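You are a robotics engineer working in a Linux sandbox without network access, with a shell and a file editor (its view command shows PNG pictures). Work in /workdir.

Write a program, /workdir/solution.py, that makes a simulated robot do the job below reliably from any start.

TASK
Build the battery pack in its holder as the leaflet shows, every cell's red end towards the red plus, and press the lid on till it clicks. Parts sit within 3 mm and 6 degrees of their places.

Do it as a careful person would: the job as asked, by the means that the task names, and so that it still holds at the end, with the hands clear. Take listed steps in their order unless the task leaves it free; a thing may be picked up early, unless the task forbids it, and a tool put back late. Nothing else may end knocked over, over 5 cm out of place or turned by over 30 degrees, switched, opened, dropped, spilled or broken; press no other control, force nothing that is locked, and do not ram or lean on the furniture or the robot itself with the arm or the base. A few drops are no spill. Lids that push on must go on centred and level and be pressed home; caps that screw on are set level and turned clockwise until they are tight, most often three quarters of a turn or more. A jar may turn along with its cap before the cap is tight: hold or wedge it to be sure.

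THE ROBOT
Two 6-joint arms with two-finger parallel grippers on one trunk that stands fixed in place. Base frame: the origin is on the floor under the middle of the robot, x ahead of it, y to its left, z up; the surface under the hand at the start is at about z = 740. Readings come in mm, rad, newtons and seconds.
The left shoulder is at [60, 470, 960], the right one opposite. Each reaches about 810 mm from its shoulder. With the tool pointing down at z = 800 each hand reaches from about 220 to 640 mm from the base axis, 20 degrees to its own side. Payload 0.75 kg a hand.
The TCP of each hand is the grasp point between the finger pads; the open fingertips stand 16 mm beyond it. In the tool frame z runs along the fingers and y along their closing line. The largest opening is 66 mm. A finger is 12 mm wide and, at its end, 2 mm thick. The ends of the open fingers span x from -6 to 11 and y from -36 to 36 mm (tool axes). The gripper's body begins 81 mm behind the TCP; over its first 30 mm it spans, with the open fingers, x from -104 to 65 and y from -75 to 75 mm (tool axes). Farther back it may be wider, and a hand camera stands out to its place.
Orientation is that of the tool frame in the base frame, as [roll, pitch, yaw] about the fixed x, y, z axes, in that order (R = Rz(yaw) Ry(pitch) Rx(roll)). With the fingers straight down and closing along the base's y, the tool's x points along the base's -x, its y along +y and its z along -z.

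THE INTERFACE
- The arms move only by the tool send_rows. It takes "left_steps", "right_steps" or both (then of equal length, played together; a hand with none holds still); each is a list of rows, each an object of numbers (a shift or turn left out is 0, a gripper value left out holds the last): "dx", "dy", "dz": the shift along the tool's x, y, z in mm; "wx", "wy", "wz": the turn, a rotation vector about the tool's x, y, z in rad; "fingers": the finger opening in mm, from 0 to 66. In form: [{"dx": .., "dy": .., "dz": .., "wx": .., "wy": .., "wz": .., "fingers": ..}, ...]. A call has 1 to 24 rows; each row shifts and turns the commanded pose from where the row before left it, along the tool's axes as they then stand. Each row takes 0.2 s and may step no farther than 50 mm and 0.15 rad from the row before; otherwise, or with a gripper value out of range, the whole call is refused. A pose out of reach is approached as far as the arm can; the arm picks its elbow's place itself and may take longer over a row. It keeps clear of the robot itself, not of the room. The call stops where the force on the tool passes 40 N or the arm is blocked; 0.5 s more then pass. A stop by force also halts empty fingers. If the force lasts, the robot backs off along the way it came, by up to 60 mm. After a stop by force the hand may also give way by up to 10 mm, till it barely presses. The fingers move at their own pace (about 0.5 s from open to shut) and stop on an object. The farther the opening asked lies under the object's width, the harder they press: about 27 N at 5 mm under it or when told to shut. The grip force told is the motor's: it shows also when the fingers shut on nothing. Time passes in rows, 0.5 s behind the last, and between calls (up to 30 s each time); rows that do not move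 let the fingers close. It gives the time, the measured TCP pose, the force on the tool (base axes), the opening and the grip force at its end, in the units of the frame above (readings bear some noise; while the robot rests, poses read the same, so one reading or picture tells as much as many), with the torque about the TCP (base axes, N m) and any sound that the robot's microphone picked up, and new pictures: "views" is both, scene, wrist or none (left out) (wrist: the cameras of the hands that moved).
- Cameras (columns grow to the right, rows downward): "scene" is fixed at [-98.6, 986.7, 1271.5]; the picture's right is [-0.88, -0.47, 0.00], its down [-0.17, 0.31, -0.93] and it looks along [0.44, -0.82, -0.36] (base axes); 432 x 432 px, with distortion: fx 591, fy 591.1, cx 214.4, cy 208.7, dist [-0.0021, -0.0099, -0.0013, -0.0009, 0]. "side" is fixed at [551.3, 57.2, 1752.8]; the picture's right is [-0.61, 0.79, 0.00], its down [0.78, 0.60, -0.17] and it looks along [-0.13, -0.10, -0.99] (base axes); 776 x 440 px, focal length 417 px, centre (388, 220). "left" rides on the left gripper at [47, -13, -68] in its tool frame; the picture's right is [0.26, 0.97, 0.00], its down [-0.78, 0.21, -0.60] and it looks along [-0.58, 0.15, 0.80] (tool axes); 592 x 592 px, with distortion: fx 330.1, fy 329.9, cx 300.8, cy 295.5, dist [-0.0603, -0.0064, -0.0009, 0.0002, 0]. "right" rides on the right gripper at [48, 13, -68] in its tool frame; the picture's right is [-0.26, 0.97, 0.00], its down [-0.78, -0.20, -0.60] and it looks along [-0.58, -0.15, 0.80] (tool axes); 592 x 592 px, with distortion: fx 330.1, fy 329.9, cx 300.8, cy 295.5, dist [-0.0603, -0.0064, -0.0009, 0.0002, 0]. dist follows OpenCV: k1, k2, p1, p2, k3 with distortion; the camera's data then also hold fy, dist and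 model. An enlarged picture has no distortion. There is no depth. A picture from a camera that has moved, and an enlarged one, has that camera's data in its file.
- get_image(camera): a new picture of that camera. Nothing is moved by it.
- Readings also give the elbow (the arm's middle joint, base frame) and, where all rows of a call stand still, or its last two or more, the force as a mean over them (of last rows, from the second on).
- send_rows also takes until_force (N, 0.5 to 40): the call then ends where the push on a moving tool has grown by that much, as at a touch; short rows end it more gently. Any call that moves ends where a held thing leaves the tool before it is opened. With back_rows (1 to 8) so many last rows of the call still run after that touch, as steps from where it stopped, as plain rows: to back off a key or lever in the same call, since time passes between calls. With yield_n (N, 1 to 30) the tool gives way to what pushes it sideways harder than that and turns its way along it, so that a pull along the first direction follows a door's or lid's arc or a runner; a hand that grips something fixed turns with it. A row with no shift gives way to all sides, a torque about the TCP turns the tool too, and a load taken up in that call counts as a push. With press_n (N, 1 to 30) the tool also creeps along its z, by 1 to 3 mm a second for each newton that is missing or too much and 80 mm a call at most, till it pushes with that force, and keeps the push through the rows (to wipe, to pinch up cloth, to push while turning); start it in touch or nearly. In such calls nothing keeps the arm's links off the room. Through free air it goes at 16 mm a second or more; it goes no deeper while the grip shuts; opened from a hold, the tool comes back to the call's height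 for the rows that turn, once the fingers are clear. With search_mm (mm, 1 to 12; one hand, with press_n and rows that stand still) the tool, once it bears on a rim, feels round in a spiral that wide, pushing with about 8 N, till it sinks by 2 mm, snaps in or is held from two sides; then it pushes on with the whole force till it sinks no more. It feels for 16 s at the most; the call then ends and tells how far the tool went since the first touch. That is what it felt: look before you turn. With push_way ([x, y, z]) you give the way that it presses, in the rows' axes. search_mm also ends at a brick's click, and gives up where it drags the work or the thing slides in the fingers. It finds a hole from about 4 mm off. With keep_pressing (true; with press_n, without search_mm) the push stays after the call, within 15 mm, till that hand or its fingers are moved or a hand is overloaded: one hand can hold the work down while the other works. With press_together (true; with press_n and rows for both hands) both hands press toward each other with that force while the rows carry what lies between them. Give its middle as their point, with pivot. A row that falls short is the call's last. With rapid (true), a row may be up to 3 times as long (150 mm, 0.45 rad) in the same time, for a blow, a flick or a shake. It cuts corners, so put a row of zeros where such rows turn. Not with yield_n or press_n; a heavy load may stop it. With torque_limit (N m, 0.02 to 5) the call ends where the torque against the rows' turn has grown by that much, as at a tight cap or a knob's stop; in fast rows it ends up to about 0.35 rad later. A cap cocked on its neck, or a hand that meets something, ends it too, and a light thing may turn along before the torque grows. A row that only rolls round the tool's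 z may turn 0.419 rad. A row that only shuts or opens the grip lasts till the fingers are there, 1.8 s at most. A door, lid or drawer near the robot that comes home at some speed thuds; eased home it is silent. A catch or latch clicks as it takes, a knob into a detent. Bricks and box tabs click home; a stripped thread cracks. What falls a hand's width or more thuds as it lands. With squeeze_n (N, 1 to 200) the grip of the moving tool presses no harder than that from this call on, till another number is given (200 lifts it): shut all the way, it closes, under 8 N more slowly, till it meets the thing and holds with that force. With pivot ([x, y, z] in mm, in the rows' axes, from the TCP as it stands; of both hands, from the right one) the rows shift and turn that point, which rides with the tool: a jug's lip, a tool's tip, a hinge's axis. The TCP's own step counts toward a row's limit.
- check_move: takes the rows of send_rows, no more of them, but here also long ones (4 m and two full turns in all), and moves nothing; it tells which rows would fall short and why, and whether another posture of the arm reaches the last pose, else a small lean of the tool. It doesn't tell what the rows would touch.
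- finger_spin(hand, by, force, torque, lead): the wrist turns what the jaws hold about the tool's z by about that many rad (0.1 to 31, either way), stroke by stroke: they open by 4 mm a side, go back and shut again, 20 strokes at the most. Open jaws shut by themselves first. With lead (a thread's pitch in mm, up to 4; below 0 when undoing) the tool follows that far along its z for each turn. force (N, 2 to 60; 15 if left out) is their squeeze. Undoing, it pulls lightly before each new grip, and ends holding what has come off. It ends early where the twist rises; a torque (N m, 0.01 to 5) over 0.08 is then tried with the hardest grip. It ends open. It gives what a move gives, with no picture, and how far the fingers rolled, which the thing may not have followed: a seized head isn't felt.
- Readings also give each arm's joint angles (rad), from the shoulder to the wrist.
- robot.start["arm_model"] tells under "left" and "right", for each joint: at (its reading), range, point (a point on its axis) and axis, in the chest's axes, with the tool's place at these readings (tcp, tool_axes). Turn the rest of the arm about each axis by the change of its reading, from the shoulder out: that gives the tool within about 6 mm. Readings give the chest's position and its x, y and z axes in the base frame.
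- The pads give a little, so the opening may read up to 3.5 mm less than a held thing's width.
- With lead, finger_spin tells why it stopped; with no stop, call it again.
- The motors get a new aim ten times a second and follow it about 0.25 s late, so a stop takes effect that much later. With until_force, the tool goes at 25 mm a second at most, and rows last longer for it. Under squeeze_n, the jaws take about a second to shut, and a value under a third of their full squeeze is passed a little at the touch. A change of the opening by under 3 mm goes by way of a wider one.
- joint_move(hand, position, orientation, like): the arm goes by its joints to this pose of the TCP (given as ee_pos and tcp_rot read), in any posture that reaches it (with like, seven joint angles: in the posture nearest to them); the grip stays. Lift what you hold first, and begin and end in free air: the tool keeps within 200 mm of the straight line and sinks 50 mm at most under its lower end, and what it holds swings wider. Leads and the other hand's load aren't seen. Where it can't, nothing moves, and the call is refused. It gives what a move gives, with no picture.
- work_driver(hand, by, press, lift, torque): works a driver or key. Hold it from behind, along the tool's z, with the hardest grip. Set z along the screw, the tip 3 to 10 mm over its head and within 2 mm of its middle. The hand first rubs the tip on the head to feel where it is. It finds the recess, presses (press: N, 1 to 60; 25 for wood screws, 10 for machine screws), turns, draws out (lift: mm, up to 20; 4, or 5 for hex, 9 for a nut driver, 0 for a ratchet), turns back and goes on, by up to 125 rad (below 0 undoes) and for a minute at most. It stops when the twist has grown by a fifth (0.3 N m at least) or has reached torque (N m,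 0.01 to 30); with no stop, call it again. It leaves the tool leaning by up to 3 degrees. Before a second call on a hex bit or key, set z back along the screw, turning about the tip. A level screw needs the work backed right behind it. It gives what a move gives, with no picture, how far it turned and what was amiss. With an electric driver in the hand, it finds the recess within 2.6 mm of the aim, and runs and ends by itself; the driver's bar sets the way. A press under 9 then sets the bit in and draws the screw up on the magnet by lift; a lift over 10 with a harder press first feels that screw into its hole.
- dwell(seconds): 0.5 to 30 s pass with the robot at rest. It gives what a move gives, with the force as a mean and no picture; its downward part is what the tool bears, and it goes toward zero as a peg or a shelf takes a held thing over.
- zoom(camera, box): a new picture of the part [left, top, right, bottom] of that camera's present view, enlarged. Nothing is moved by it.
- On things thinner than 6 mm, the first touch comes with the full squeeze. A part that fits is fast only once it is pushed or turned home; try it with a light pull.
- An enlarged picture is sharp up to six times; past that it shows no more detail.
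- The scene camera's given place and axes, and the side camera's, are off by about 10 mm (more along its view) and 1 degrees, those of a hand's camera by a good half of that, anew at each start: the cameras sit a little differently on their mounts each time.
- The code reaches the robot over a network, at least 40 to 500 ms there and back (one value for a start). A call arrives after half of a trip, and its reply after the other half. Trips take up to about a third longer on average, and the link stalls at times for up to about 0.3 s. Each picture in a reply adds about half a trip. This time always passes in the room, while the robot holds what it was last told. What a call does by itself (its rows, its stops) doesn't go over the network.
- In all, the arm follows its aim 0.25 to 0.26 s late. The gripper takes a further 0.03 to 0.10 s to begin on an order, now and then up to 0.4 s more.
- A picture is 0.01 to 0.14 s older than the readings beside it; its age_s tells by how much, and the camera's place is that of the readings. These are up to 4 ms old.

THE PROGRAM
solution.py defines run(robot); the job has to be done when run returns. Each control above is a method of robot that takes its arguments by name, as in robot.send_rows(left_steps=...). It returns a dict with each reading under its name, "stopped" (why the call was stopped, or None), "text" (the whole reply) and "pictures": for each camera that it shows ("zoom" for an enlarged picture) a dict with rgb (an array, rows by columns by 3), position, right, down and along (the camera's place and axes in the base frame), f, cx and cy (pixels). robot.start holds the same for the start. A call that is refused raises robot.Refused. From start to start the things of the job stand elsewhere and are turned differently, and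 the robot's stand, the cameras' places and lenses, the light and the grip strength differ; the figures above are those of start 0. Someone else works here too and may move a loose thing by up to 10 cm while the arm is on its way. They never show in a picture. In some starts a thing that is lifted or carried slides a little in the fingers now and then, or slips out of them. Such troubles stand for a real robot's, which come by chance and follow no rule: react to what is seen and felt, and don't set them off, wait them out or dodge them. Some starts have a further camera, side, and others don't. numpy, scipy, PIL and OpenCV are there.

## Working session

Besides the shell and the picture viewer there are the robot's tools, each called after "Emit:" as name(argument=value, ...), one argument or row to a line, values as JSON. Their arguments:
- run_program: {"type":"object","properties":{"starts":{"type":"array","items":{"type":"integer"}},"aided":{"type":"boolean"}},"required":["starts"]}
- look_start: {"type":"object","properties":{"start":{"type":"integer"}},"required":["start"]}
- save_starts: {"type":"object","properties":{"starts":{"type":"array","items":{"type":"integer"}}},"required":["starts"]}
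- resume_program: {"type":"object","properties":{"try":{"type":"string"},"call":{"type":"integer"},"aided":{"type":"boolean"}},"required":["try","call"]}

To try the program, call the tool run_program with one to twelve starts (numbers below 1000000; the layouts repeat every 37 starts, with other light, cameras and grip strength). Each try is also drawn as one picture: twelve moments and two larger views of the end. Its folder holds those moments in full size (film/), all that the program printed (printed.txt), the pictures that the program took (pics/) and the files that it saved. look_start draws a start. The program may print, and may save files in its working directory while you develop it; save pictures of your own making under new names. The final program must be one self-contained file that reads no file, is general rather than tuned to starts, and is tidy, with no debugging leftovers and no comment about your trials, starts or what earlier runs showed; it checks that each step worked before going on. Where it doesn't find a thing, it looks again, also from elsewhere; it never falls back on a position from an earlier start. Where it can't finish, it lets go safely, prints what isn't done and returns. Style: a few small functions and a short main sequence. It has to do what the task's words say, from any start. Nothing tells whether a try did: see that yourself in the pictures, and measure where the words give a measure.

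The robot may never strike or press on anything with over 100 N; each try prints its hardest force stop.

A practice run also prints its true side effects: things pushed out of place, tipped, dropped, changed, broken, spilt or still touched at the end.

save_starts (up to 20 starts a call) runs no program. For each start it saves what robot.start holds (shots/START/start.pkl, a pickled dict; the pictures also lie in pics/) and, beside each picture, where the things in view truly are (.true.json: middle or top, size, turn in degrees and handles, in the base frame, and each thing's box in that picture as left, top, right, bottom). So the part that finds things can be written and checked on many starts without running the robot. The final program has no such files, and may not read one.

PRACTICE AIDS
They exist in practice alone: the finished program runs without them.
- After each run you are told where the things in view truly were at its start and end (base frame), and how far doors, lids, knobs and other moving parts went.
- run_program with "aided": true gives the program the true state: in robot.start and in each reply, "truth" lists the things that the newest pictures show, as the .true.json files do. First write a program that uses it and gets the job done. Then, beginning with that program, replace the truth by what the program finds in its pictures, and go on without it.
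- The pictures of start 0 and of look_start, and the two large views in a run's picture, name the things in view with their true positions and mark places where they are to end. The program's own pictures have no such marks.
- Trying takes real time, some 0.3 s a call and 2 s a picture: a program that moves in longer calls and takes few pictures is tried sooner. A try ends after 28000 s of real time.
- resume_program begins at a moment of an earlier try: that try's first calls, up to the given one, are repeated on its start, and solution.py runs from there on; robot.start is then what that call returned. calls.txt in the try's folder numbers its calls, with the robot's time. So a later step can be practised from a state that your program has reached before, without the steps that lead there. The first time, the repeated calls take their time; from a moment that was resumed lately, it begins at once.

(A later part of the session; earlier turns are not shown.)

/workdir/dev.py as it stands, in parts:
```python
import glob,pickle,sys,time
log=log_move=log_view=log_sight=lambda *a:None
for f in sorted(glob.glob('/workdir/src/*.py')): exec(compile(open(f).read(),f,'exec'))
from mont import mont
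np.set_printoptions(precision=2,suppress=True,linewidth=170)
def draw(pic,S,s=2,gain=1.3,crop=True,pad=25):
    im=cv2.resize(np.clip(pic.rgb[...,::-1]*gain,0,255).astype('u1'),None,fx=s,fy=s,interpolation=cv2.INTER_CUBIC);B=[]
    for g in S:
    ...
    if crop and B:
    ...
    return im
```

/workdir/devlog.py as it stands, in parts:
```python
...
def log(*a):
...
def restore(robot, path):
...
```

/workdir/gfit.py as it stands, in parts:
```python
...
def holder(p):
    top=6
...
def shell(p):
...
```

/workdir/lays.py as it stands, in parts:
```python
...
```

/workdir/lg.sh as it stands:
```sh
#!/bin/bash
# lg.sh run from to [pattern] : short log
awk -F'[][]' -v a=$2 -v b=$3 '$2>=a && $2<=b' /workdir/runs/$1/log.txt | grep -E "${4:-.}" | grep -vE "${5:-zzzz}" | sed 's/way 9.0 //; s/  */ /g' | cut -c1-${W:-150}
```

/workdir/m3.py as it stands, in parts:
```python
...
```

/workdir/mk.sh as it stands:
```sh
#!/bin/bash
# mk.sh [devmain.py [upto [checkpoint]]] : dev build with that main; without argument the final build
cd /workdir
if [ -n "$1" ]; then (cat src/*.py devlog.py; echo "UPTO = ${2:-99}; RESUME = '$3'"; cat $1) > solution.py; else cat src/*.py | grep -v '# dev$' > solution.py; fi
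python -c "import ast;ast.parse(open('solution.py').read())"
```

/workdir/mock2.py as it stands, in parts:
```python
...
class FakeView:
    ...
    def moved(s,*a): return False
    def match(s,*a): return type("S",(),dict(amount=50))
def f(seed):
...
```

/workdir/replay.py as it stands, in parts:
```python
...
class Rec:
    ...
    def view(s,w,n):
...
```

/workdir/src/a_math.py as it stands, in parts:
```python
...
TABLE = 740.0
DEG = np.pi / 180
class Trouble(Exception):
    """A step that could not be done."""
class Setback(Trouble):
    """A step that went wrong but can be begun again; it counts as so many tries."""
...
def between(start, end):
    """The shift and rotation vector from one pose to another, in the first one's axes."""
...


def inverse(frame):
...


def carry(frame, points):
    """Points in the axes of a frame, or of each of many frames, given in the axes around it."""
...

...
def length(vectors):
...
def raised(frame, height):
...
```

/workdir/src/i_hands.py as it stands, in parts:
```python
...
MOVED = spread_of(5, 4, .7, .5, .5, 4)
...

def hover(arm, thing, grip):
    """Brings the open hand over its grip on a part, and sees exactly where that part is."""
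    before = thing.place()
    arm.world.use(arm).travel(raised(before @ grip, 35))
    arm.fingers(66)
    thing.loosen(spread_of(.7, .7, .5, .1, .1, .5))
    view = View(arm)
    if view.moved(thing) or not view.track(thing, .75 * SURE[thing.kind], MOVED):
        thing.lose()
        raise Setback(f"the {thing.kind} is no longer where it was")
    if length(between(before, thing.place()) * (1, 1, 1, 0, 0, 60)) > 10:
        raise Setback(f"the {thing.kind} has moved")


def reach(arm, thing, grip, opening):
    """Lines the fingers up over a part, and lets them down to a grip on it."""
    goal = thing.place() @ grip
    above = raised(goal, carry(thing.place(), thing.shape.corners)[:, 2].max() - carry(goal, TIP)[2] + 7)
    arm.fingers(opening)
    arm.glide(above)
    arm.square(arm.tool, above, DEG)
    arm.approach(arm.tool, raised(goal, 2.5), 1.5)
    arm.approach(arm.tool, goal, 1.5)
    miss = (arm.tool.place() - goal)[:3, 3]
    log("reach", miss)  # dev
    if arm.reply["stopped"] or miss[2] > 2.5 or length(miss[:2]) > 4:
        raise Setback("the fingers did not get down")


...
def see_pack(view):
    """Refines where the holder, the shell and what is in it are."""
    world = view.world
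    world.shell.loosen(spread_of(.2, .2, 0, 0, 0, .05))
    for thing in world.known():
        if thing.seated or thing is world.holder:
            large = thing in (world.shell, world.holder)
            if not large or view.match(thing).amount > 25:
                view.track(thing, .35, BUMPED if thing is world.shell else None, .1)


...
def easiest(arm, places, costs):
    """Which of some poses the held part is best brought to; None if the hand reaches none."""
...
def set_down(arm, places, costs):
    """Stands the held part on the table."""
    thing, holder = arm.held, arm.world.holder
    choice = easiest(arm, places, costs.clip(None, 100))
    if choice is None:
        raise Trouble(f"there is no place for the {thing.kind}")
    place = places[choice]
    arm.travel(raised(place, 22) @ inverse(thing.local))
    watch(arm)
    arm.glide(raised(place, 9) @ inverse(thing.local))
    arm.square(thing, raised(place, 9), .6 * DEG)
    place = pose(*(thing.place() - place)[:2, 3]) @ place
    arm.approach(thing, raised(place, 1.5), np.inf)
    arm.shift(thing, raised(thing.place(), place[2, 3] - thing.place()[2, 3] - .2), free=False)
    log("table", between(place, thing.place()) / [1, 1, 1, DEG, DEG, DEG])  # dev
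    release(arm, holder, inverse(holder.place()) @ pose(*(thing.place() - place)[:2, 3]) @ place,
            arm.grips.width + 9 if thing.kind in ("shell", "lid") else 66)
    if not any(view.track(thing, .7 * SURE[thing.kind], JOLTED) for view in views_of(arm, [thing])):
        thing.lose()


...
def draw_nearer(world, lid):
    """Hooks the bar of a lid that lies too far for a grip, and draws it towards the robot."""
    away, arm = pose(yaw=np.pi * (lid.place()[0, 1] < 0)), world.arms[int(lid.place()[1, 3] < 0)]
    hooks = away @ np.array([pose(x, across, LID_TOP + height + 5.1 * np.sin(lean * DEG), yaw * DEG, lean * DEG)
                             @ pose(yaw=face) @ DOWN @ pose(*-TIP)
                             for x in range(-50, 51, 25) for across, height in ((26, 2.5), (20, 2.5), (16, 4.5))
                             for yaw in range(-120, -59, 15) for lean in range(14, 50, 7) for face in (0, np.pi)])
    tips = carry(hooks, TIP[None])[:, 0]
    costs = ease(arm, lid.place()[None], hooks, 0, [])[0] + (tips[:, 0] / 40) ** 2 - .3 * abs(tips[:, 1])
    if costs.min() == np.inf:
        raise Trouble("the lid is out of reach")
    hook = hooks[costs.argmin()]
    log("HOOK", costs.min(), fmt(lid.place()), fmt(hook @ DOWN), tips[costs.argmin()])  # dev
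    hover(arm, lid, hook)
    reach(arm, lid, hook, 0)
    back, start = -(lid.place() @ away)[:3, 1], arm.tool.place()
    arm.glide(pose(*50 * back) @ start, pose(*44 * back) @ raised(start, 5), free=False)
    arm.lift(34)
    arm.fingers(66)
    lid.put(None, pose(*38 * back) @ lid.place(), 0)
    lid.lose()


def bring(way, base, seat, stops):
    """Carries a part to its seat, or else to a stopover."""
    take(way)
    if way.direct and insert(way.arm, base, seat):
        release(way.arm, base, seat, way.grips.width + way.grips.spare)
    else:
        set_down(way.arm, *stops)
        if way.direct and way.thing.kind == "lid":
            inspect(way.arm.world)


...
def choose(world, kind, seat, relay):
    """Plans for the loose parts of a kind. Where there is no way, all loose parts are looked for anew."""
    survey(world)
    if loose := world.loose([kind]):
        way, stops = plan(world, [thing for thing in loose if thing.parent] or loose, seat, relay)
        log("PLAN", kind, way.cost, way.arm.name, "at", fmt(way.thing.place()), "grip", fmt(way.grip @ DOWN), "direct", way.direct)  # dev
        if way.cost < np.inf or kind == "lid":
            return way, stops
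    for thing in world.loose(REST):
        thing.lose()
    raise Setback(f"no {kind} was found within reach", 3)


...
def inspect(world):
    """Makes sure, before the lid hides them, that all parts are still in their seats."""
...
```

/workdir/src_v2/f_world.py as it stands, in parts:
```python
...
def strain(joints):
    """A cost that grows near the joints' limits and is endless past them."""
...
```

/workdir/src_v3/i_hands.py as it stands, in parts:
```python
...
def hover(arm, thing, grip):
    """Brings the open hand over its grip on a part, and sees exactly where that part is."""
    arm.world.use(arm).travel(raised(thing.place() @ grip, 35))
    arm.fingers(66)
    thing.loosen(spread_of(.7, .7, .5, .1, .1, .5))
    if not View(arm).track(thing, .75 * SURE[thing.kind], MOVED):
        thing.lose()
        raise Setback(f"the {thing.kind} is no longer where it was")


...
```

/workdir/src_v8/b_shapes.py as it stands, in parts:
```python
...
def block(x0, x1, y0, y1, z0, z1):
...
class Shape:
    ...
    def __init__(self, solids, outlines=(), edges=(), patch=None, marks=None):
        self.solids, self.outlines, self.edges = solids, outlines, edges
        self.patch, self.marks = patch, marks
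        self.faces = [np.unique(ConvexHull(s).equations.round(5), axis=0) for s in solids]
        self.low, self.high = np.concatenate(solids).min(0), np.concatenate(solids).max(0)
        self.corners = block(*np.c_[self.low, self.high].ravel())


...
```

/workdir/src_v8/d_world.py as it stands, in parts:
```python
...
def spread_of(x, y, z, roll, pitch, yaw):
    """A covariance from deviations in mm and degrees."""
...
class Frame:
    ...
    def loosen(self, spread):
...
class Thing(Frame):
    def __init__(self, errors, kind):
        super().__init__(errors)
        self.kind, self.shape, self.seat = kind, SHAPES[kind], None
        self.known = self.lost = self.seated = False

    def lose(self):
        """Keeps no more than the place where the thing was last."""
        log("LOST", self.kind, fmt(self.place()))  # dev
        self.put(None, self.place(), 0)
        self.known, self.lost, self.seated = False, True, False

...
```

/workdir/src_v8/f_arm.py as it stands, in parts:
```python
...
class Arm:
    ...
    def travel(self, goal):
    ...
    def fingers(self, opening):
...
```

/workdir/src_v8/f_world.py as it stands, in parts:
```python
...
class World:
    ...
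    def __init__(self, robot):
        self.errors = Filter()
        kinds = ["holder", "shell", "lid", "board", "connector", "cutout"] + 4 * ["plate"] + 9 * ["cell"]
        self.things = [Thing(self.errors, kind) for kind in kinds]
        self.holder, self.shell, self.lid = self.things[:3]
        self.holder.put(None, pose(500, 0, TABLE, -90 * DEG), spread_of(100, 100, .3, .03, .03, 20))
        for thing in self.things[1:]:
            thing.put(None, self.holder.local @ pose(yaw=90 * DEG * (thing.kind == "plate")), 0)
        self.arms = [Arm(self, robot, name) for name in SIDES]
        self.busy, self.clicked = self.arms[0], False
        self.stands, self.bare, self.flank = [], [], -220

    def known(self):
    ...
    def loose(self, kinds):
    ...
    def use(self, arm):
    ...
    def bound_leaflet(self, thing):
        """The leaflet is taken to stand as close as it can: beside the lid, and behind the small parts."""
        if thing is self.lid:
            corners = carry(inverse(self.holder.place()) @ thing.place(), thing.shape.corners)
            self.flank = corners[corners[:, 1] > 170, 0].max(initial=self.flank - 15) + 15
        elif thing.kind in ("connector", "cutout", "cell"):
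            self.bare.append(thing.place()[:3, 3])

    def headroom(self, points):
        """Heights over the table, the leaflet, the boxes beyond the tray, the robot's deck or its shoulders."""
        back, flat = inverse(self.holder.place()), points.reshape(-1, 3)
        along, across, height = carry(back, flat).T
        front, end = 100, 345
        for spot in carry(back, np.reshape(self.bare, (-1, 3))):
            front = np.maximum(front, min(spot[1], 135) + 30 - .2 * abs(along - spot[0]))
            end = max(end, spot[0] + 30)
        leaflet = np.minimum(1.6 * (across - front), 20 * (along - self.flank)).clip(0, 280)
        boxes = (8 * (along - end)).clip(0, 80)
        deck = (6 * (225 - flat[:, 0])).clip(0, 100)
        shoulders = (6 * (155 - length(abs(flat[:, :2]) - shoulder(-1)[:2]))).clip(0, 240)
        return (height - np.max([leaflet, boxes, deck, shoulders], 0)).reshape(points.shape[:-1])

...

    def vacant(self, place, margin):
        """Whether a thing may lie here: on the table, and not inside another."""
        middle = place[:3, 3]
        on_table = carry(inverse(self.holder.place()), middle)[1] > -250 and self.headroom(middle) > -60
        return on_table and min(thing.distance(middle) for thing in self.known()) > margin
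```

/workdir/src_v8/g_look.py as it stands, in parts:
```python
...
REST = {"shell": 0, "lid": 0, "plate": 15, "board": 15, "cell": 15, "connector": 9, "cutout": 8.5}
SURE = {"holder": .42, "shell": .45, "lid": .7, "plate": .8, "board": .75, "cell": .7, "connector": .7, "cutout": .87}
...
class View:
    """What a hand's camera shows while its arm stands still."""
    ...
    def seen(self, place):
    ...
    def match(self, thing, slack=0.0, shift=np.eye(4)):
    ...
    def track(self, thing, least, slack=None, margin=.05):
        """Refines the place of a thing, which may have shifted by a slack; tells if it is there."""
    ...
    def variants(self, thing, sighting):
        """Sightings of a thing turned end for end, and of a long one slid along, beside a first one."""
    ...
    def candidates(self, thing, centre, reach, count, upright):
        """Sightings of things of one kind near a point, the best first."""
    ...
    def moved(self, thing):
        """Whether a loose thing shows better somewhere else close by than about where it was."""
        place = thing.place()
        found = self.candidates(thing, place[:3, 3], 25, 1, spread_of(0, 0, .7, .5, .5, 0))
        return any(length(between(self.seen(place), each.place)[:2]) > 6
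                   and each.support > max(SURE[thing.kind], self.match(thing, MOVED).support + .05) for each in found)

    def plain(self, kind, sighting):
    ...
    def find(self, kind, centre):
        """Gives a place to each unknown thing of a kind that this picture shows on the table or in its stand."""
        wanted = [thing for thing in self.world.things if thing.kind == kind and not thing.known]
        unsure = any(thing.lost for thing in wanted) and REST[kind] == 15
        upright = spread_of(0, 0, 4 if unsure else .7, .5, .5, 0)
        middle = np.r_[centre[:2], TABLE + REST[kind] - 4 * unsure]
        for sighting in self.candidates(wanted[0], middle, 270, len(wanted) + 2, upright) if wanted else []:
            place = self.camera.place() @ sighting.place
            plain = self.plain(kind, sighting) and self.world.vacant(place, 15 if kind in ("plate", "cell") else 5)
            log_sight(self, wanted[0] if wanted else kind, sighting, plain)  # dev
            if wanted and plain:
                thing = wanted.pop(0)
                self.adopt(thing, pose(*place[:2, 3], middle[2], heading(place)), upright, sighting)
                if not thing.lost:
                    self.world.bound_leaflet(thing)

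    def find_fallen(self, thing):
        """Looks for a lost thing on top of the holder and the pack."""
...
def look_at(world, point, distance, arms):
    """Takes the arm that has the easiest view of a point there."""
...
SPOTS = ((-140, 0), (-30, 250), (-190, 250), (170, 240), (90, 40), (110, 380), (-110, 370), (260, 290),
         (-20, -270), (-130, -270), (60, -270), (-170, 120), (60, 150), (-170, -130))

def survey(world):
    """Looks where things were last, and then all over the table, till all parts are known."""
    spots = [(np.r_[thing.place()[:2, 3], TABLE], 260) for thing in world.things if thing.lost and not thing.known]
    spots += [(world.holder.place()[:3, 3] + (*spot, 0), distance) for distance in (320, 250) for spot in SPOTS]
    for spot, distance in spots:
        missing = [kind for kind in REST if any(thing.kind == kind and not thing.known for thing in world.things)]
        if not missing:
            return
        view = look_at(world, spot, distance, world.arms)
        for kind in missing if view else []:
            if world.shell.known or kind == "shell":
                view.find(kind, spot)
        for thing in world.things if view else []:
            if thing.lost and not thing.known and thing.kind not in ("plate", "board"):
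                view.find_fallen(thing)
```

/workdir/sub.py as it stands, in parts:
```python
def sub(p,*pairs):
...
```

View /workdir/tmp/m.png

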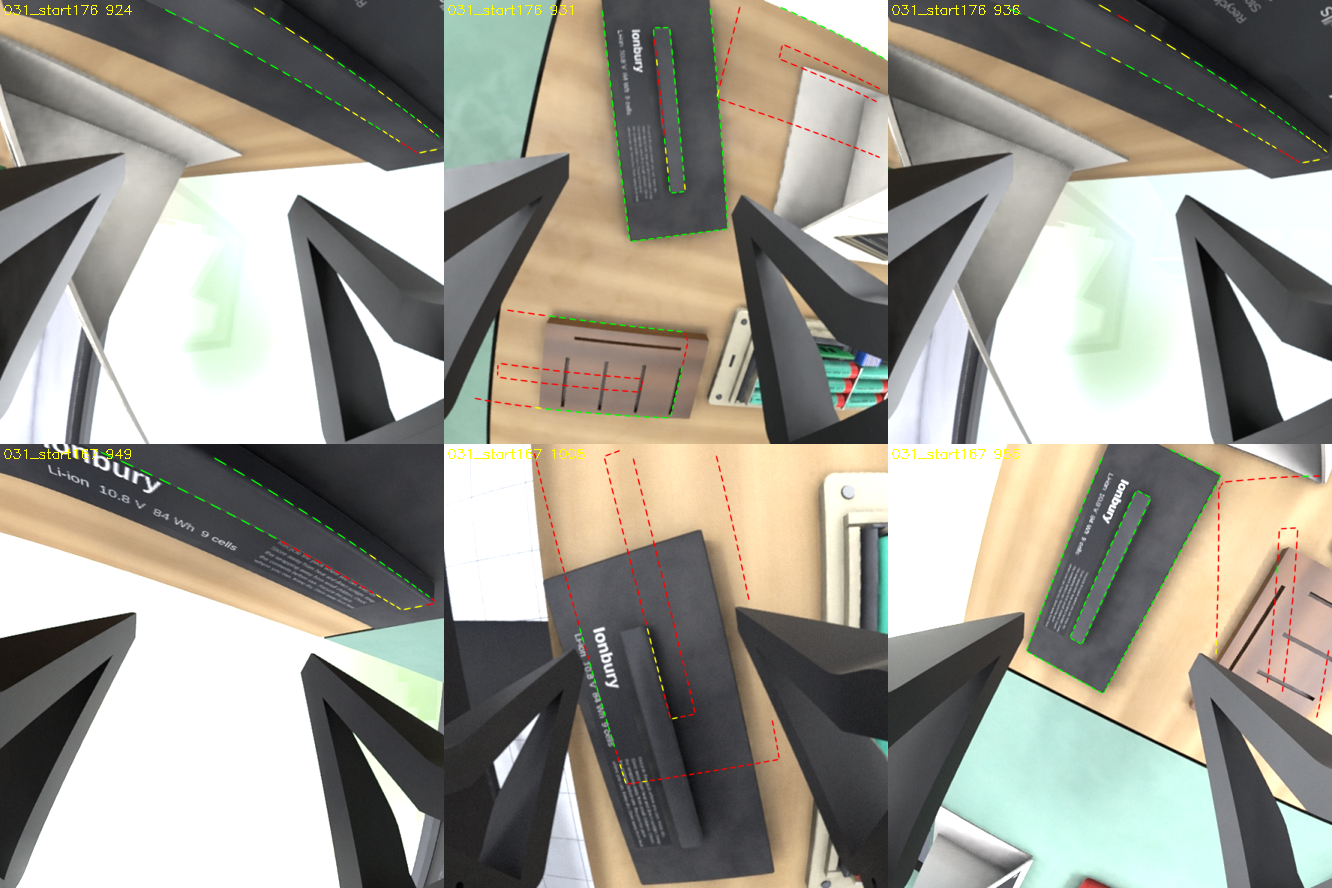

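```bash
cd /workdir && cat c11.py; cat devlog.py | head -80; grep -h -A8 'PLAN lid' runs/0{2[4-9],3}*_start*/log.txt | grep -E '(see|NOT) lid [0-9./]+ \(' | awk '{print $2,$4}' | sort -k2 | tr '\n' ';' | cut -c1-1500
```

```text
from replay import *
import dev
src=open('devlog.py').read(); exec(src[src.index('def restore'):src.index('def report')])
fm=lambda P:np.r_[P[:3,3],Rotation.from_matrix(P[:3,:3]).as_euler('xyz')/DEG].round(1)
dev.fmt=fm; dev.log=lambda *a:None
dev.log_sight=lambda v,t,g,ok:g.support>.4 and print('  ',ok,getattr(t,'kind',t),'%.2f/%.0f'%(g.support,g.amount),'way %.1f'%g.way,fm(v.camera.place()@g.place))
r=Rec('025_start89')
for n in [n for n in r.views if 119<n<175 and r.kinds(n)]:
    w=restore(r,'runs/025_start89/ck99.pkl'); w.shell.lose(); t=time.time()
    r.view(w,n).find_fallen(w.shell); print(n,w.shell.known,'%.1fs'%(time.time()-t))
for n in (1231,1233,1238,1244,1264,1276):
    w=restore(r,'runs/025_start89/ck1196.pkl'); c=w.loose(['cell'])[0]; c.lose(); t=time.time()
    r.view(w,n).find_fallen(c); print(n,c.known,'%.1fs'%(time.time()-t))

# ---------------------------------------------------------------- dev only
import pickle, time, os, traceback, sys
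np.set_printoptions(precision=2, suppress=True, linewidth=200)
class Dev: things = []; calls = 0; t = 0.0; out = None; truth = {}; views = []; t0 = time.time(); base = 0
def log(*a):
    if Dev.out is None: Dev.out = open("log.txt", "a")
    print(f"[{Dev.calls}]", *[round(x, 2) if isinstance(x, float) else x for x in a], file=Dev.out, flush=True)
def fmt(P):
    r = Rotation.from_matrix(P[:3, :3]).as_euler("xyz") / DEG
    return "(%.1f %.1f %.1f | %.1f %.1f %.1f)" % (*P[:3, 3], *r)
def log_move(arm, start, goal, tag, way, moving, free, miss=""):
    r = arm.reply; I = lambda v: " ".join("%d" % round(1e3 * x) for x in v)
    log(" " + tag, arm.name[0], "t%.0f" % r["t"], "miss", I(arm.joints.read - goal), "| lag", I(arm.joints.read - arm.aim), "| F", np.round(r[arm.name + "_force"]), "step", I(goal - start), miss)
    with open("moves.pkl", "ab") as f:
        pickle.dump(dict(n=Dev.calls, arm=arm.name, tag=tag, way=way, moving=moving, free=free, start=start, goal=goal, read=arm.joints.read, aim=arm.aim, t=r["t"], F=r[arm.name + "_force"], M=r[arm.name + "_moment"], held=arm.held and arm.held.kind), f)
def log_view(view):
    view.n = Dev.calls
    cv2.imwrite(f"v{view.n}.png", Dev.last["rgb"][..., ::-1]); pickle.dump({k: v for k, v in Dev.last.items() if k != "rgb"}, open(f"v{view.n}.pkl", "wb"))
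    log("view", view.arm.name, "tool", fmt(view.arm.tool.place()), "open", view.arm.opening)
    with open("truth.pkl", "ab") as f: pickle.dump((view.n, Dev.things), f)
def log_sight(view, thing, g, ok):
    kind = thing if isinstance(thing, str) else getattr(thing, "kind", "hand")
    P = view.camera.place() @ g.place
    d = between(thing.place(), P) / [1, 1, 1, DEG, DEG, DEG] if getattr(thing, "known", kind == "hand") else ""
    log("  see" if ok else "  NOT", kind, "%.2f/%.0f" % (g.support, g.amount), "way %.1f" % getattr(g, "way", 9), fmt(P), d)
    if ok and getattr(thing, "parent", None) is view.arm.tool and view.arm.held is thing: log_truth(view, thing)
    L = []
    if hasattr(g, "strokes"):
        k = g.strokes; sh = k.slopes @ g.twist; t, w = k.pull(sh, .8)
        L = np.c_[k.middle + k.inward * sh[:, None], k.span, w].astype("f2")
    with open("sights.pkl", "ab") as f:
        pickle.dump(dict(n=view.n, arm=view.arm.name, kind=kind, ok=ok, lines=L, place=g.place, args=getattr(g, "args", None), camera=view.camera.place(), tool=view.seen(view.arm.tool.place()), opening=view.arm.opening, read=view.arm.joints.read), f)
NAMES = dict(shell="shell", plate="plate", board="board", connector="connector", cutout="cutout", cell="cell", lid="lid")
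def true_of(thing):
    c = carry(thing.place(), np.array([0, 3.3, 6.3]) * (thing.kind == "shell") + (0, 0, 13.7 * (thing.kind == "lid")))
    T = [t for t in Dev.things if NAMES[thing.kind] in t["name"].split() and "centre" in t and length(t["centre"] - c) < 20]
    if T:
        t = min(T, key=lambda t: length(t["centre"] - c)); return t["centre"] - c, t
def log_truth(view, thing):
    a = true_of(thing); b = true_of(view.world.shell)
    if a: log("  TRUE", thing.kind, "off", thing.place()[:3, :3].T @ a[0], "rel", thing.place()[:3, :3].T @ (a[0] - b[0]) if b else "-", "tilt", a[1].get("tilt"), "mine %.1f" % (np.arccos(min(1, thing.place()[2, 2])) / DEG), "yaw %.1f" % ((a[1]["yaw"] - heading(thing.place()) / DEG + 45) % 90 - 45))
_init = Sighting.__init__
def _sighting(self, picture, shape, place, spread, covers):
    names = {id(s): k for k, s in SHAPES.items()}
    self.args = (place, spread, [(names.get(id(s), "hand"), p.astype("f4"), m) for s, p, m in covers])
    _init(self, picture, shape, place, spread, covers)
Sighting.__init__ = _sighting
class Spy:
    def __init__(s, robot): s.__dict__.update(robot=robot, start=robot.start, Refused=robot.Refused)
    def __getattr__(s, name):
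        def call(**kw):
            r = getattr(s.robot, name)(**kw); Dev.calls += 1
            if name == "get_image": Dev.last = r["pictures"][kw["camera"]]
            extra = [l for l in r["text"].split("\n") if l and not l.startswith(("stops so far", "t:", "left_", "right_", "chest", "left joints", "right joints", "truth"))]
            if name == "send_rows" and ("press_n" in kw or r["stopped"]): extra = extra or ["-"]
            if extra and name != "get_image": log("TEXT", extra)
            if name == "get_image": Dev.things = r.get("truth", []) if isinstance(r.get("truth"), list) else r.get("truth", {}).get("things", [])
            return r
        return call
def checkpoint(world, tag):
    robots = [a.robot for a in world.arms]
    state = dict(spread=world.errors.spread, frames=[], arms=[], tag=tag, world={k: v for k, v in world.__dict__.items() if k not in ("errors", "things", "holder", "shell", "lid", "arms", "busy")})
    F = world.errors.frames
    for f in F:
        state["frames"].append({k: (F.index(v) if k == "parent" and v else (F.index(v[0]), v[1]) if k == "seat" and v else v) for k, v in f.__dict__.items() if k not in ("errors", "shape", "slot")})
    for a in world.arms:
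        state["arms"].append(dict(aim=a.aim, parked=a.parked, mount=a.mount, held=F.index(a.held) if a.held else None, failures=[]))
    pickle.dump(state, open(f"ck{Dev.calls}.pkl", "wb")); log("CHECKPOINT", tag, "real", round(time.time() - Dev.t0), "cpu", round(time.process_time()))
def restore(robot, path):
    state = pickle.load(open(path, "rb")) if isinstance(path, str) else path
    for n in SIDES:
        if n not in robot.start["pictures"]: robot.start["pictures"][n] = dict(position=np.zeros(3), right=[1, 0, 0], down=[0, 1, 0], along=[0, 0, 1])
    world = World(robot); F = world.errors.frames; world.errors.spread = state["spread"]; world.__dict__.update(state["world"])
    for f, d in zip(F, state["frames"]):
        f.__dict__.update(d); f.parent = None if d["parent"] is None else F[d["parent"]]
        if d.get("seat"): f.seat = F[d["seat"][0]], d["seat"][1]
    for a, d in zip(world.arms, state["arms"]):
        a.__dict__.update(d); a.held = None if d["held"] is None else F[d["held"]]
    return world
```

```bash
cd /workdir && cat > e2.py <<'E'
from sub import *
sub('src/d_world.py',("self.known = self.lost = self.seated = False","self.known = self.lost = self.sought = self.seated = False"),
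("self.known, self.lost, self.seated = False, True, False","self.known, self.lost, self.sought, self.seated = False, True, False, False"))
sub('src/b_shapes.py',("        self.corners = block(*np.c_[self.low, self.high].ravel())\n","        self.corners, self.large = block(*np.c_[self.low, self.high].ravel()), self.high[0] > 100\n"))
sub('src/f_world.py',("self.stands, self.bare, self.flank = [], [], -220","self.stands, self.bare, self.front, self.flank = [], [], 100, -220"),
("front, end = 100, 345","front, end = self.front, 345"),
('elif thing.kind in ("connector", "cutout", "cell"):','elif thing.kind in ("connector", "cutout", "cell") and not thing.lost:'))
block('src/f_world.py','    def vacant(',None,'''    def vacant(self, kind, place):
        """Whether a part may lie here: on the table, and not inside another."""
        middle, margin = place[:3, 3], 15 if kind in ("plate", "cell") else 5
        return (carry(inverse(self.holder.place()), middle)[1] > -250 and (kind == "lid" or self.headroom(middle) > -60)
                and min(thing.distance(middle) for thing in self.known()) > margin)
''')
sub('src/g_look.py',('self.world.vacant(place, 15 if kind in ("plate", "cell") else 5)','self.world.vacant(kind, place)'),
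('''                if not thing.lost:
                    self.world.bound_leaflet(thing)
''','''                self.world.bound_leaflet(thing)
'''),
('''        place = thing.place()
        found = self.candidates(thing, place[:3, 3], 25, 1, spread_of(0, 0, .7, .5, .5, 0))
        return any(length(between(self.seen(place), each.place)[:2]) > 6
                   and each.support > max(SURE[thing.kind], self.match(thing, MOVED).support + .05) for each in found)
''','''        place, here = thing.place(), self.match(thing, MOVED)
        found = self.candidates(thing, place[:3, 3], 120 if thing.shape.large else 25, 1, spread_of(0, 0, .7, .5, .5, 0))
        found += self.variants(thing, here) if thing.shape.large else []
        return any(length(between(self.seen(place), each.place) * (1, 1, 0, 0, 0, 10)) > 6 and each.amount > here.amount / 2
                   and each.support > max(SURE[thing.kind], here.support + .05) for each in found)
'''))
block('src/g_look.py','def survey(world):',None,'''def survey(world):
    """Looks where things were last, and then all over the table, till all parts are known or have been sought."""
    spots = [(np.r_[thing.place()[:2, 3], TABLE], 260) for thing in world.things if thing.lost and not thing.known]
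    spots += [(world.holder.place()[:3, 3] + (*spot, 0), distance) for distance in (320, 250) for spot in SPOTS]
    for spot, distance in spots:
        if all(thing.known or thing.sought for thing in world.things):
            return
        if view := look_at(world, spot, distance, world.arms):
            for kind in REST:
                if world.shell.known or kind == "shell":
                    view.find(kind, spot)
            for thing in world.things:
                if thing.lost and not thing.known and thing.kind not in ("plate", "board"):
                    view.find_fallen(thing)
    for thing in world.things:
        thing.sought = True
''')
sub('src/g_look.py',('''        unsure = any(thing.lost for thing in wanted) and REST[kind] == 15
''','''        if not wanted:
            return
        unsure = any(thing.lost for thing in wanted) and REST[kind] == 15
'''),("len(wanted) + 2, upright) if wanted else []:","len(wanted) + 2, upright):"))
block('src/i_hands.py','def hover(','def reach(','''def confirm(view, thing):
    """Sees exactly where a loose part is, which must be about where it was."""
    before = thing.place()
    thing.loosen(spread_of(.7, .7, .5, .1, .1, .5))
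    if not view or view.moved(thing) or not view.track(thing, .75 * SURE[thing.kind], MOVED):
        thing.lose()
        raise Setback(f"the {thing.kind} is no longer where it was")
    if length(between(before, thing.place()) * (1, 1, 1, 0, 0, 60)) > 10:
        raise Setback(f"the {thing.kind} has moved")


''')
sub('src/i_hands.py',('''    hover(arm, thing, grip)
''','''    arm.world.use(arm).travel(raised(thing.place() @ grip, 35))
    arm.fingers(66)
    confirm(View(arm), thing)
'''),('''    hover(arm, lid, hook)
''','''    confirm(look_at(world, lid.place()[:3, 3], 220, [arm]), lid)
    arm.travel(raised(lid.place() @ hook, 35))
'''),
('''    choice = easiest(arm, places, costs.clip(None, 100))
    if choice is None:
        raise Trouble(f"there is no place for the {thing.kind}")
    place = places[choice]
''','''    choice = easiest(arm, places, costs.clip(None, 100))
    place = places[(arm.strain(places @ inverse(thing.local)) + costs.clip(None, 100)).argmin() if choice is None else choice]
'''),
('''        if way.direct and way.thing.kind == "lid":
            inspect(way.arm.world)
''','''        if way.direct and way.thing.shape.large:
            way.thing.lose()
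        if way.direct and way.thing.kind == "lid":
            inspect(way.arm.world)
'''),
('''    for thing in world.loose(REST):
        thing.lose()
''','''    world.front = min(world.front + 12, 124)
    for thing in world.things:
        if thing.kind == kind and not thing.seated:
            thing.lose()
'''),
('''Where there is no way, all loose parts are looked for anew."""''','''Where there is no way, the leaflet gets less room and they are sought anew."""'''),
('arm.grips.width + 9 if thing.kind in ("shell", "lid") else 66','arm.grips.width + 9 if thing.shape.large else 66'),
('''            large = thing in (world.shell, world.holder)
            if not large or view.match(thing).amount > 25:''','''            if not thing.shape.large or view.match(thing).amount > 25:'''))
E
cat sub.py; python e2.py; cat replay.py
```

```text
def sub(p,*pairs):
    p='/workdir/'+p; s=open(p).read()
    for a,b in pairs:
        assert s.count(a)>=1,(p,a); s=s.replace(a,b)
    open(p,'w').write(s)
def block(p,start,end,new):
    p='/workdir/'+p; s=open(p).read(); i=s.index(start); j=s.index(end,i+1) if end else len(s)
    open(p,'w').write(s[:i]+new+s[j:])
# offline access to recorded views
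import os; os.environ['OMP_NUM_THREADS']=os.environ['OPENBLAS_NUM_THREADS']='1'
from dev import *
import show,re,dev
class Rec:
    def __init__(s,run):
        s.run=run; s.views={}; s.S=show.sights(run)
        for l in open(f'/workdir/runs/{run}/log.txt'):
            m=re.match(r'\[(\d+)\] view (\w+) .* open ([\d.]+)',l)
            if m: s.views[int(m[1])]=(m[2],float(m[3]))
        s.start=pickle.load(open(f"/workdir/shots/{int(run.split('start')[1])%37}/start.pkl",'rb'))
    def data(s,n):
        d=pickle.load(open(f'/workdir/runs/{s.run}/v{n}.pkl','rb')); d['rgb']=cv2.imread(f'/workdir/runs/{s.run}/v{n}.png')[...,::-1].copy(); return d
    def dwell(s,seconds): return s.reply
    def get_image(s,camera): return {'pictures':{camera:s.data(s.n)}}
    def view(s,w,n):
        name,op=s.views[n]; arm=w.arms[name=='right']; s.n=n; T=chain(arm.side,next(g for g in s.S if g['n']==n)['read'])[0]; arm.robot=s
        s.reply={name+'_ee_pos':T[:3,3],name+'_tcp_rot':Rotation.from_matrix(T[:3,:3]).as_euler('xyz'),name+'_opening':op}; return View(arm)
    def kinds(s,n): return [(g['kind'],g['ok']) for g in s.S if g['n']==n]
```

```bash
cd /workdir && cat > e2.py <<'E'
from sub import *
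sub('src/i_hands.py',('''    for thing in world.things:
        if thing.kind == kind and not thing.seated:
''','''    for thing in world.things[1:]:
        if not thing.seated:
'''),("Plans for the loose parts of a kind. Where there is no way, the leaflet gets less room and they are sought anew.","Plans for a part of a kind. Where there is no way, the leaflet is given less room and all parts are sought anew."))
E
python e2.py; cat > d3.py <<'E'
from replay import *
import dev,glob
src=open('devlog.py').read(); exec(src[src.index('def restore'):src.index('def report')])
fm=lambda P:np.r_[P[:3,3],Rotation.from_matrix(P[:3,:3]).as_euler('xyz')/DEG].round(1)
dev.fmt=fm; dev.log=lambda *a:None; dev.log_sight=lambda *a:None
for run in sorted(glob.glob('runs/03[01]_start*')):
    name=run[5:]; r=Rec(name); L=open(run+'/log.txt').read(); cks=sorted(int(f.split('ck')[-1][:-4]) for f in glob.glob(run+'/ck*.pkl')); out=[]
    for kind in ('shell','lid'):
        m=re.search(r'\[(\d+)\] PLAN %s (\S+)'%kind,L)
        if not m or m[2]=='inf': continue
        n0=int(m[1]); ck=max(c for c in cks if c<=n0); n=min(v for v in r.views if v>n0)
        w=restore(r,f'{run}/ck{ck}.pkl'); th=getattr(w,kind); t=time.time(); v=r.view(w,n); th.loosen(spread_of(.7,.7,.5,.1,.1,.5))
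        g=v.match(th,MOVED); out.append('%s %s %.2f/%.0f %.1fs'%(kind,v.moved(th),g.support,g.amount,time.time()-t))
    print(name,out,flush=True)
r=Rec('031_start158'); w=restore(r,'runs/031_start158/ck257.pkl'); r.view(w,86).find('lid',w.holder.place()[:3,3]+(170,240,0)); print(w.lid.known,fm(w.lid.place()),w.flank)
E
python d3.py
```

```text
030_start111 ['shell False 0.56/535 4.6s', 'lid False 0.81/123 1.4s']
030_start117 ['shell False 0.68/519 4.7s']
030_start122 ['shell False 0.60/441 4.7s']
030_start127 ['shell False 0.66/434 3.1s', 'lid False 0.87/107 1.4s']
030_start128 ['shell False 0.58/431 5.0s', 'lid False 0.81/133 1.4s']
030_start129 ['shell False 0.58/425 2.8s']
030_start131 ['shell False 0.73/423 3.1s']
030_start137 ['shell False 0.71/478 4.3s']
030_start138 ['shell False 0.69/440 5.2s']
030_start140 ['shell False 0.60/534 4.6s']
030_start142 ['shell False 0.56/464 3.0s']
030_start145 ['shell False 0.71/418 4.2s']
031_start154 ['shell False 0.68/496 5.1s']
031_start158 ['shell False 0.55/456 3.0s']
031_start159 ['shell False 0.71/424 4.5s']
031_start162 ['shell False 0.56/482 4.6s', 'lid False 0.79/130 1.5s']
031_start165 ['shell False 0.61/429 4.5s', 'lid False 0.84/134 1.5s']
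031_start167 ['shell False 0.74/466 4.2s']
031_start169 ['shell False 0.57/458 4.3s', 'lid False 0.82/113 1.4s']
031_start174 ['shell False 0.60/450 3.0s']
031_start176 ['shell False 0.70/391 3.9s']
031_start177 ['shell False 0.55/533 4.1s']
031_start179 ['shell False 0.59/439 2.9s', 'lid False 0.76/135 1.1s']
031_start184 ['shell True 0.46/421 4.1s']Traceback (most recent call last):
  File "/workdir/d3.py", line 15, in <module>
    r=Rec('031_start158'); w=restore(r,'runs/031_start158/ck257.pkl'); r.view(w,86).find('lid',w.holder.place()[:3,3]+(170,240,0)); print(w.lid.known,fm(w.lid.place()),w.flank)
                             ~~~~~~~^^^^^^^^^^^^^^^^^^^^^^^^^^^^^^^^^
  File "<string>", line 2, in restore
FileNotFoundError: [Errno 2] No such file or directory: 'runs/031_start158/ck257.pkl'
```

```bash
cd /workdir && cat > d4.py <<'E'
from replay import *
import dev,glob
src=open('devlog.py').read(); exec(src[src.index('def restore'):src.index('def report')])
fm=lambda P:np.r_[P[:3,3],Rotation.from_matrix(P[:3,:3]).as_euler('xyz')/DEG].round(1)
dev.fmt=fm; dev.log=lambda *a:None; dev.log_sight=lambda *a:None
for name,ns in (('031_start158',(76,80,86)),('031_start174',(75,79,85))):
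    r=Rec(name); ck=min(int(f.split('ck')[-1][:-4]) for f in glob.glob(f'runs/{name}/ck*.pkl'))
    w=restore(r,f'runs/{name}/ck{ck}.pkl')
    for n in ns:
        r.view(w,n).find('lid',w.holder.place()[:3,3]+(170,240,0)); print(n,w.lid.known,fm(w.lid.place()),w.flank)
# confirm from proper views
for name,ck0,n in (('031_start176',910,931),('031_start176',910,943),('031_start167',932,955)):
    r=Rec(name); ck=max(c for c in (int(f.split('ck')[-1][:-4]) for f in glob.glob(f'runs/{name}/ck*.pkl')) if c<=ck0)
    w=restore(r,f'runs/{name}/ck{ck}.pkl'); confirm(r.view(w,n),w.lid); print('confirmed',fm(w.lid.place()))
E
python d4.py; sed -i 's/    def match(s,\*a)/    def __bool__(s): return True\n    def match(s,*a)/' mock2.py; FROM=17 python mock2.py
```

```text
76 False [500.   0. 740.   0.   0. -90.] -220
80 False [500.   0. 740.   0.   0. -90.] -220
86 True [631.3 201.5 740.6  -0.1   0.3  11.9] -162.71229360521775
75 False [500.   0. 740.   0.   0. -90.] -220
79 False [500.   0. 740.   0.   0. -90.] -220
85 True [656.7 168.6 740.9   0.2  -0.5 173.5] -103.95749131502886
confirmed [ 692.3  196.3  740.5   -0.2   -0.1 -160.8]
confirmed [ 692.5  196.1  740.2   -0.    -0.1 -160.9]
confirmed [681.7 236.1 740.7   0.2   0.   87.6]
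0 (509,-9) li13l* <86,3,0> li3l calls 56 over 0.00
1 (559,44) li5l <154,0,0> calls 27 over 0.00
2 (559,40) li19l* (e9) <74,6,0> li3l calls 62 over 0.00
3 (508,-109) li13l* <39,3,0> li2r calls 49 over 0.00
4 (559,93) li4l calls 26 over 0.00
5 (558,42) li18l* <79,3,0> li3l calls 57 over 0.00
6 (510,38) liinfl hook-3 li7l calls 38 over 0.00
7 (509,40) li9l <57,3,0> calls 31 over 0.00
8 (509,90) li4l <159,0,0> calls 29 over 0.00
9 (459,-60) liinfl hook-6 li3l <118,0,0> calls 46 over 0.00
10 (459,-10) li4l <143,0,0> calls 30 over 0.00
11 (460,-60) liinfl hook-5 li12l calls 42 over 0.00
12 (459,40) li4l <108,3,0> calls 32 over 0.00
13 (510,-10) li14l* <70,6,0> li3l calls 50 over 0.00
14 (558,91) li15l* <36,6,2> li6l calls 58 over 0.00
15 (457,-59) li11l* <113,0,0> li3r <133,0,0> calls 59 over 0.00
16 (509,-10) li3l <129,0,0> calls 33 over 0.00
17 (459,40) li8l <28,9,0> calls 30 over 0.00
18 (509,90) liinfl hook-6 li3l <67,3,0> calls 42 over 0.00
19 (460,-10) liinfl hook-6 li13l* <55,3,0> li2l calls 77 over 0.00
20 (509,-111) liinfl hook-3 li12l* <31,6,0> li2r calls 72 over 0.00
21 (460,40) li6l <35,3,0> calls 32 over 0.00
22 (509,-10) liinfl hook-6 li7l <46,1,0> calls 43 over 0.00
23 (458,-104) li4l <141,0,0> calls 52 over 0.00
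24 (461,-110) li12l* <140,0,0> li2r <130,0,0> calls 50 over 0.00
25 (509,-62) liinfl hook7 liinfl hook-6 li7l <125,0,0> calls 62 over 0.16
26 (457,-8) li2l <115,0,0> calls 31 over 0.00
27 (462,-56) liinfl hook-6 li7l calls 38 over 0.00
28 (461,-114) li5l <154,0,0> calls 30 over 0.00
29 (511,-8) liinfl hook-5 li9l calls 44 over 0.00
30 (459,39) li2l <65,3,0> calls 31 over 0.00
31 (457,-11) li17l* <30,3,0> li3r <142,0,0> calls 53 over 0.00
32 (509,-112) liinfl hook-3 liinfl hook-6 li11l* li2r calls 87 over 0.05
33 (559,-60) liinfl hook-3 li22l* li4r calls 66 over 0.10
34 (509,88) liinfl hook-5 li10l <45,3,1> calls 44 over 0.01
35 (507,-10) liinfl hook-4 li7l <40,3,0> <129,0,0> calls 43 over 0.00
36 (459,40) li1l calls 27 over 0.00
```

```bash
cd /workdir && W=170 ./lg.sh 031_start159 930 1025 'above|down|press|TEXT|see lid|rest|grasp' | cut -c1-150 | head -30; echo; W=150 ./lg.sh 031_start174 2506 3030 'PLAN|above|down|rest cell False|LOST|INSP|SETB|TEXT' | head -40; echo; W=150 ./lg.sh 031_start162 0 1300 'TEXT|SETB|reach .* [3-9]\.[0-9 ]*\]' | head
```

```text
[930] see lid 0.92/93 way 0.8 (620.9 220.5 740.1 | 0.5 0.5 65.6) 
[935] see lid 0.94/99 (621.0 220.6 741.2 | 0.4 0.1 65.6) [ 0.13 0.01 1.05 -0.02 -0.17 0.04]
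[945] grasp lid 13.9 (-58.2 0.0 36.9 | 0.0 21.0 180.0) was (-58.2 1.9 36.5 | 14.1 20.4 -175.2)
[949] see lid 0.65/78 (628.5 213.4 769.9 | -8.7 1.3 65.7) [-2.98 1.47 -8.24 4.4 1.03 0.63]
[953] see lid 0.52/76 (383.8 -59.4 775.6 | -0.5 1.1 -91.1) [ 0.39 0.56 0.67 -0.17 -0.09 -0.05]
[956] see lid 0.52/76 (458.5 -61.7 769.1 | -0.3 0.4 -90.6) [ 0.07 0.29 0.47 -0.1 -0.1 0.03]
[961] above [-0.15 0.09 2.23 -0.32 0.44 -0.26]
[964] down 5.5 [ 0.8 1.34 -3.43 0.06 0.04 0.01]
[965] TEXT ['-']
[965] press 8 (2.7 2.8 9.5 | 0.2 -0.5 0.2) [-1.2, 3.1, 11.3] [0.22, 0.1, -0.06] [ -4.05 -0.23 -3.88 6.28 -13.81 -4.06] 12.9
[966] TEXT ['-']
[966] press 14 (4.2 5.2 9.5 | 0.6 -1.2 0.4) [-5.9, 8.9, 17.1] [0.24, 0.26, -0.07] [ -5.7 -1. 2.05 12.35 -30.74 -9.15] 12.9
[967] TEXT ['-']
[967] press 20 (4.9 6.0 9.6 | 0.7 -1.5 0.4) [-1.9, 7.2, 22.1] [0.21, 0.35, -0.11] [ -7.16 -2.19 7.15 18.2 -39.45 -14.97] 12.9
[968] TEXT ['-']
[968] press 25 (6.0 6.6 8.9 | 1.0 -1.8 0.3) [-16.7, 22.3, 28.9] [-0.01, 0.1, 0.0] [ -6.73 -1.45 10.07 20.31 -48.85 -21.83] 13.1
[973] see lid 0.80/72 (454.9 -64.1 760.3 | -3.8 1.8 -90.2) [ 1.52 0.79 6.02 -2.91 1.01 0.59]
[985] above [ 0.17 0.44 1.22 -0.32 -0.19 0.05]
[986] down 5.5 [ 1.59 1.16 -0.24 -0.32 -0.21 0.28]
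[991] see lid 0.83/72 (453.7 -62.8 769.5 | -1.7 1.7 -91.9) [-0.93 -1.47 -0.93 -1.22 1.46 -1.04]
[995] above [ 0.33 0.08 1.67 -0.31 0.38 0.08]
[996] down 5.5 [ 1.37 0.05 -0.66 -0.15 0.11 -0.15]
[1001] see lid 0.83/72 (455.2 -62.9 771.8 | -0.3 0.3 -91.1) [-0.23 -0.48 -0.07 -0.15 0.09 -0.11]
[1012] above [ 0.07 -0.5 0.17 -0.06 0.12 0.01]
[1014] down 5.5 [ 0.51 -0.56 -3.83 -0.11 0. 0.09]
[1015] TEXT ['-']
[1015] press 8 (1.5 0.5 7.7 | 0.0 -0.3 0.1) [-6.5, 9.3, 12.6] [0.16, 0.12, -0.1] [-2.66 0.25 -7.03 4.84 -2.28 -3.01] 12.9
[1016] TEXT ['-']
[1016] press 14 (1.6 0.7 7.5 | 0.0 -0.4 0.1) [-11.0, 15.0, 17.2] [0.12, 0.24, -0.08] [-3.25 0.86 -6.6 7.3 -4.07 -5.34] 12.9
[1017] TEXT ['heard: snap']

[2506] PLAN cell 6.37 right at (319.3 -246.2 755.0 | -0.0 0.0 -88.7) grip (10.7 -0.0 14.1 | 0.0 -21.0 180.0) direct True
[2545] above [ 0.05 0.43 0.85 -0.04 -0.39 0.08]
[2546] down 13.0 [-1.31 1.47 -0.17 0.26 -0.14 0.03]
[2556] above [ 1.1 -0.58 -0.08 -0.12 -0.74 0.43]
[2570] above [-0.53 0.29 0.06 -0.05 -0.09 -0.23]
[2573] down 13.0 [-1.97 0.82 -7.16 0.04 0.2 -0.3 ]
[2579] rest cell False [-0.58 1.4 12.91 -0.62 15.84 -2.64]
[2677] PLAN cell 2.8 right at (397.4 -328.9 754.9 | -0.0 0.0 -88.9) grip (5.2 0.0 12.3 | 0.0 7.0 0.0) direct True
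[2706] above [ 0.14 -0.24 1.21 0.19 -0.22 0.05]
[2709] down 11.0 [ 0.42 -0.5 -8.45 0.18 -0.22 0.06]
[2809] PLAN cell 1.38 right at (359.4 -330.2 754.9 | -0.0 0.0 -88.6) grip (5.2 0.0 12.3 | 0.0 7.0 0.0) direct True
[2841] above [ 0.25 -1.37 0.33 0.09 -0.76 0.38]
[2849] above [-0.28 0.21 1.76 0.33 0.17 -0.03]
[2851] down 11.0 [ -0.58 -0.17 -10.07 0.22 0.06 -0.13]
[2857] INSPECT
[2862] rest cell False [-1.61 2.83 10.19 1.46 18.42 -2.92]
[2865] rest cell False [-2.27 2.3 6.07 1.78 15.31 -2.22]
[2870] rest cell False [ 0.2 1.63 -0.01 0.02 0.05 -1.44]
[2873] rest cell False [ 0.22 1.44 -0. 0. -0. -0.91]
[2877] rest cell False [-2.5 2.05 7.82 0.05 16.33 -2.28]
[2877] LOST cell (422.6 58.8 760.4 | -0.5 0.1 -90.1)
[2879] rest cell False [-2.54 2.01 7.72 0.03 16.61 -2.18]
[2882] rest cell False [-2.52 1.97 7.71 1.02 17.17 -2.3 ]
[2886] rest cell False [ 0.21 1.56 0.02 0. 0.04 -1.64]
[2889] rest cell False [ 0.05 1.5 -0.01 0. 0.01 -1.8 ]
[2893] rest cell False [-3.01 1.92 5.76 0.16 15.11 -2.04]
[2893] LOST cell (422.7 58.8 760.6 | -0.6 0.1 -90.1)
[2987] PLAN cell 2.75 left at (424.7 61.8 766.3 | -0.8 15.2 -92.3) grip (-26.4 -1.6 11.1 | -9.0 27.7 175.8) direct True
[3019] above [ 0.23 0.19 2.19 -0.21 0.36 -0.12]
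[3021] down 11.0 [ 0.84 0.4 -9.53 -0.16 0.09 -0.13]

[476] TEXT ['stopped in row 9 (right hand): the held thing left the tool; the commanded pose is now the measured one']
[476] SETBACK the cell is not in the hand
[1132] reach [ 1. -1.23 7.68]
[1132] SETBACK the fingers did not get down
[1264] TEXT ['-']
[1265] TEXT ['-']
[1266] TEXT ['stopped in row 3 (left hand): the force on the tool passed its limit at 40 N (the readings are from after the stop); the commanded pose 
[1267] TEXT ['heard: snap', 'stopped in row 6 (left hand): the force on the tool passed its limit at 42 N (the readings are from after the stop); the 
```

```bash
cd /workdir && ./mk.sh m3.py; cp -r src src_v9; python -m pyflakes solution.py 2>/dev/null | head; FROM=16 python mock2.py 36 10
```

```text
36 (459,40) 2r li1l <62,3,0> calls 62 over 0.00
10 (459,-10) 1r li4l <145,0,0> calls 60 over 0.00
```

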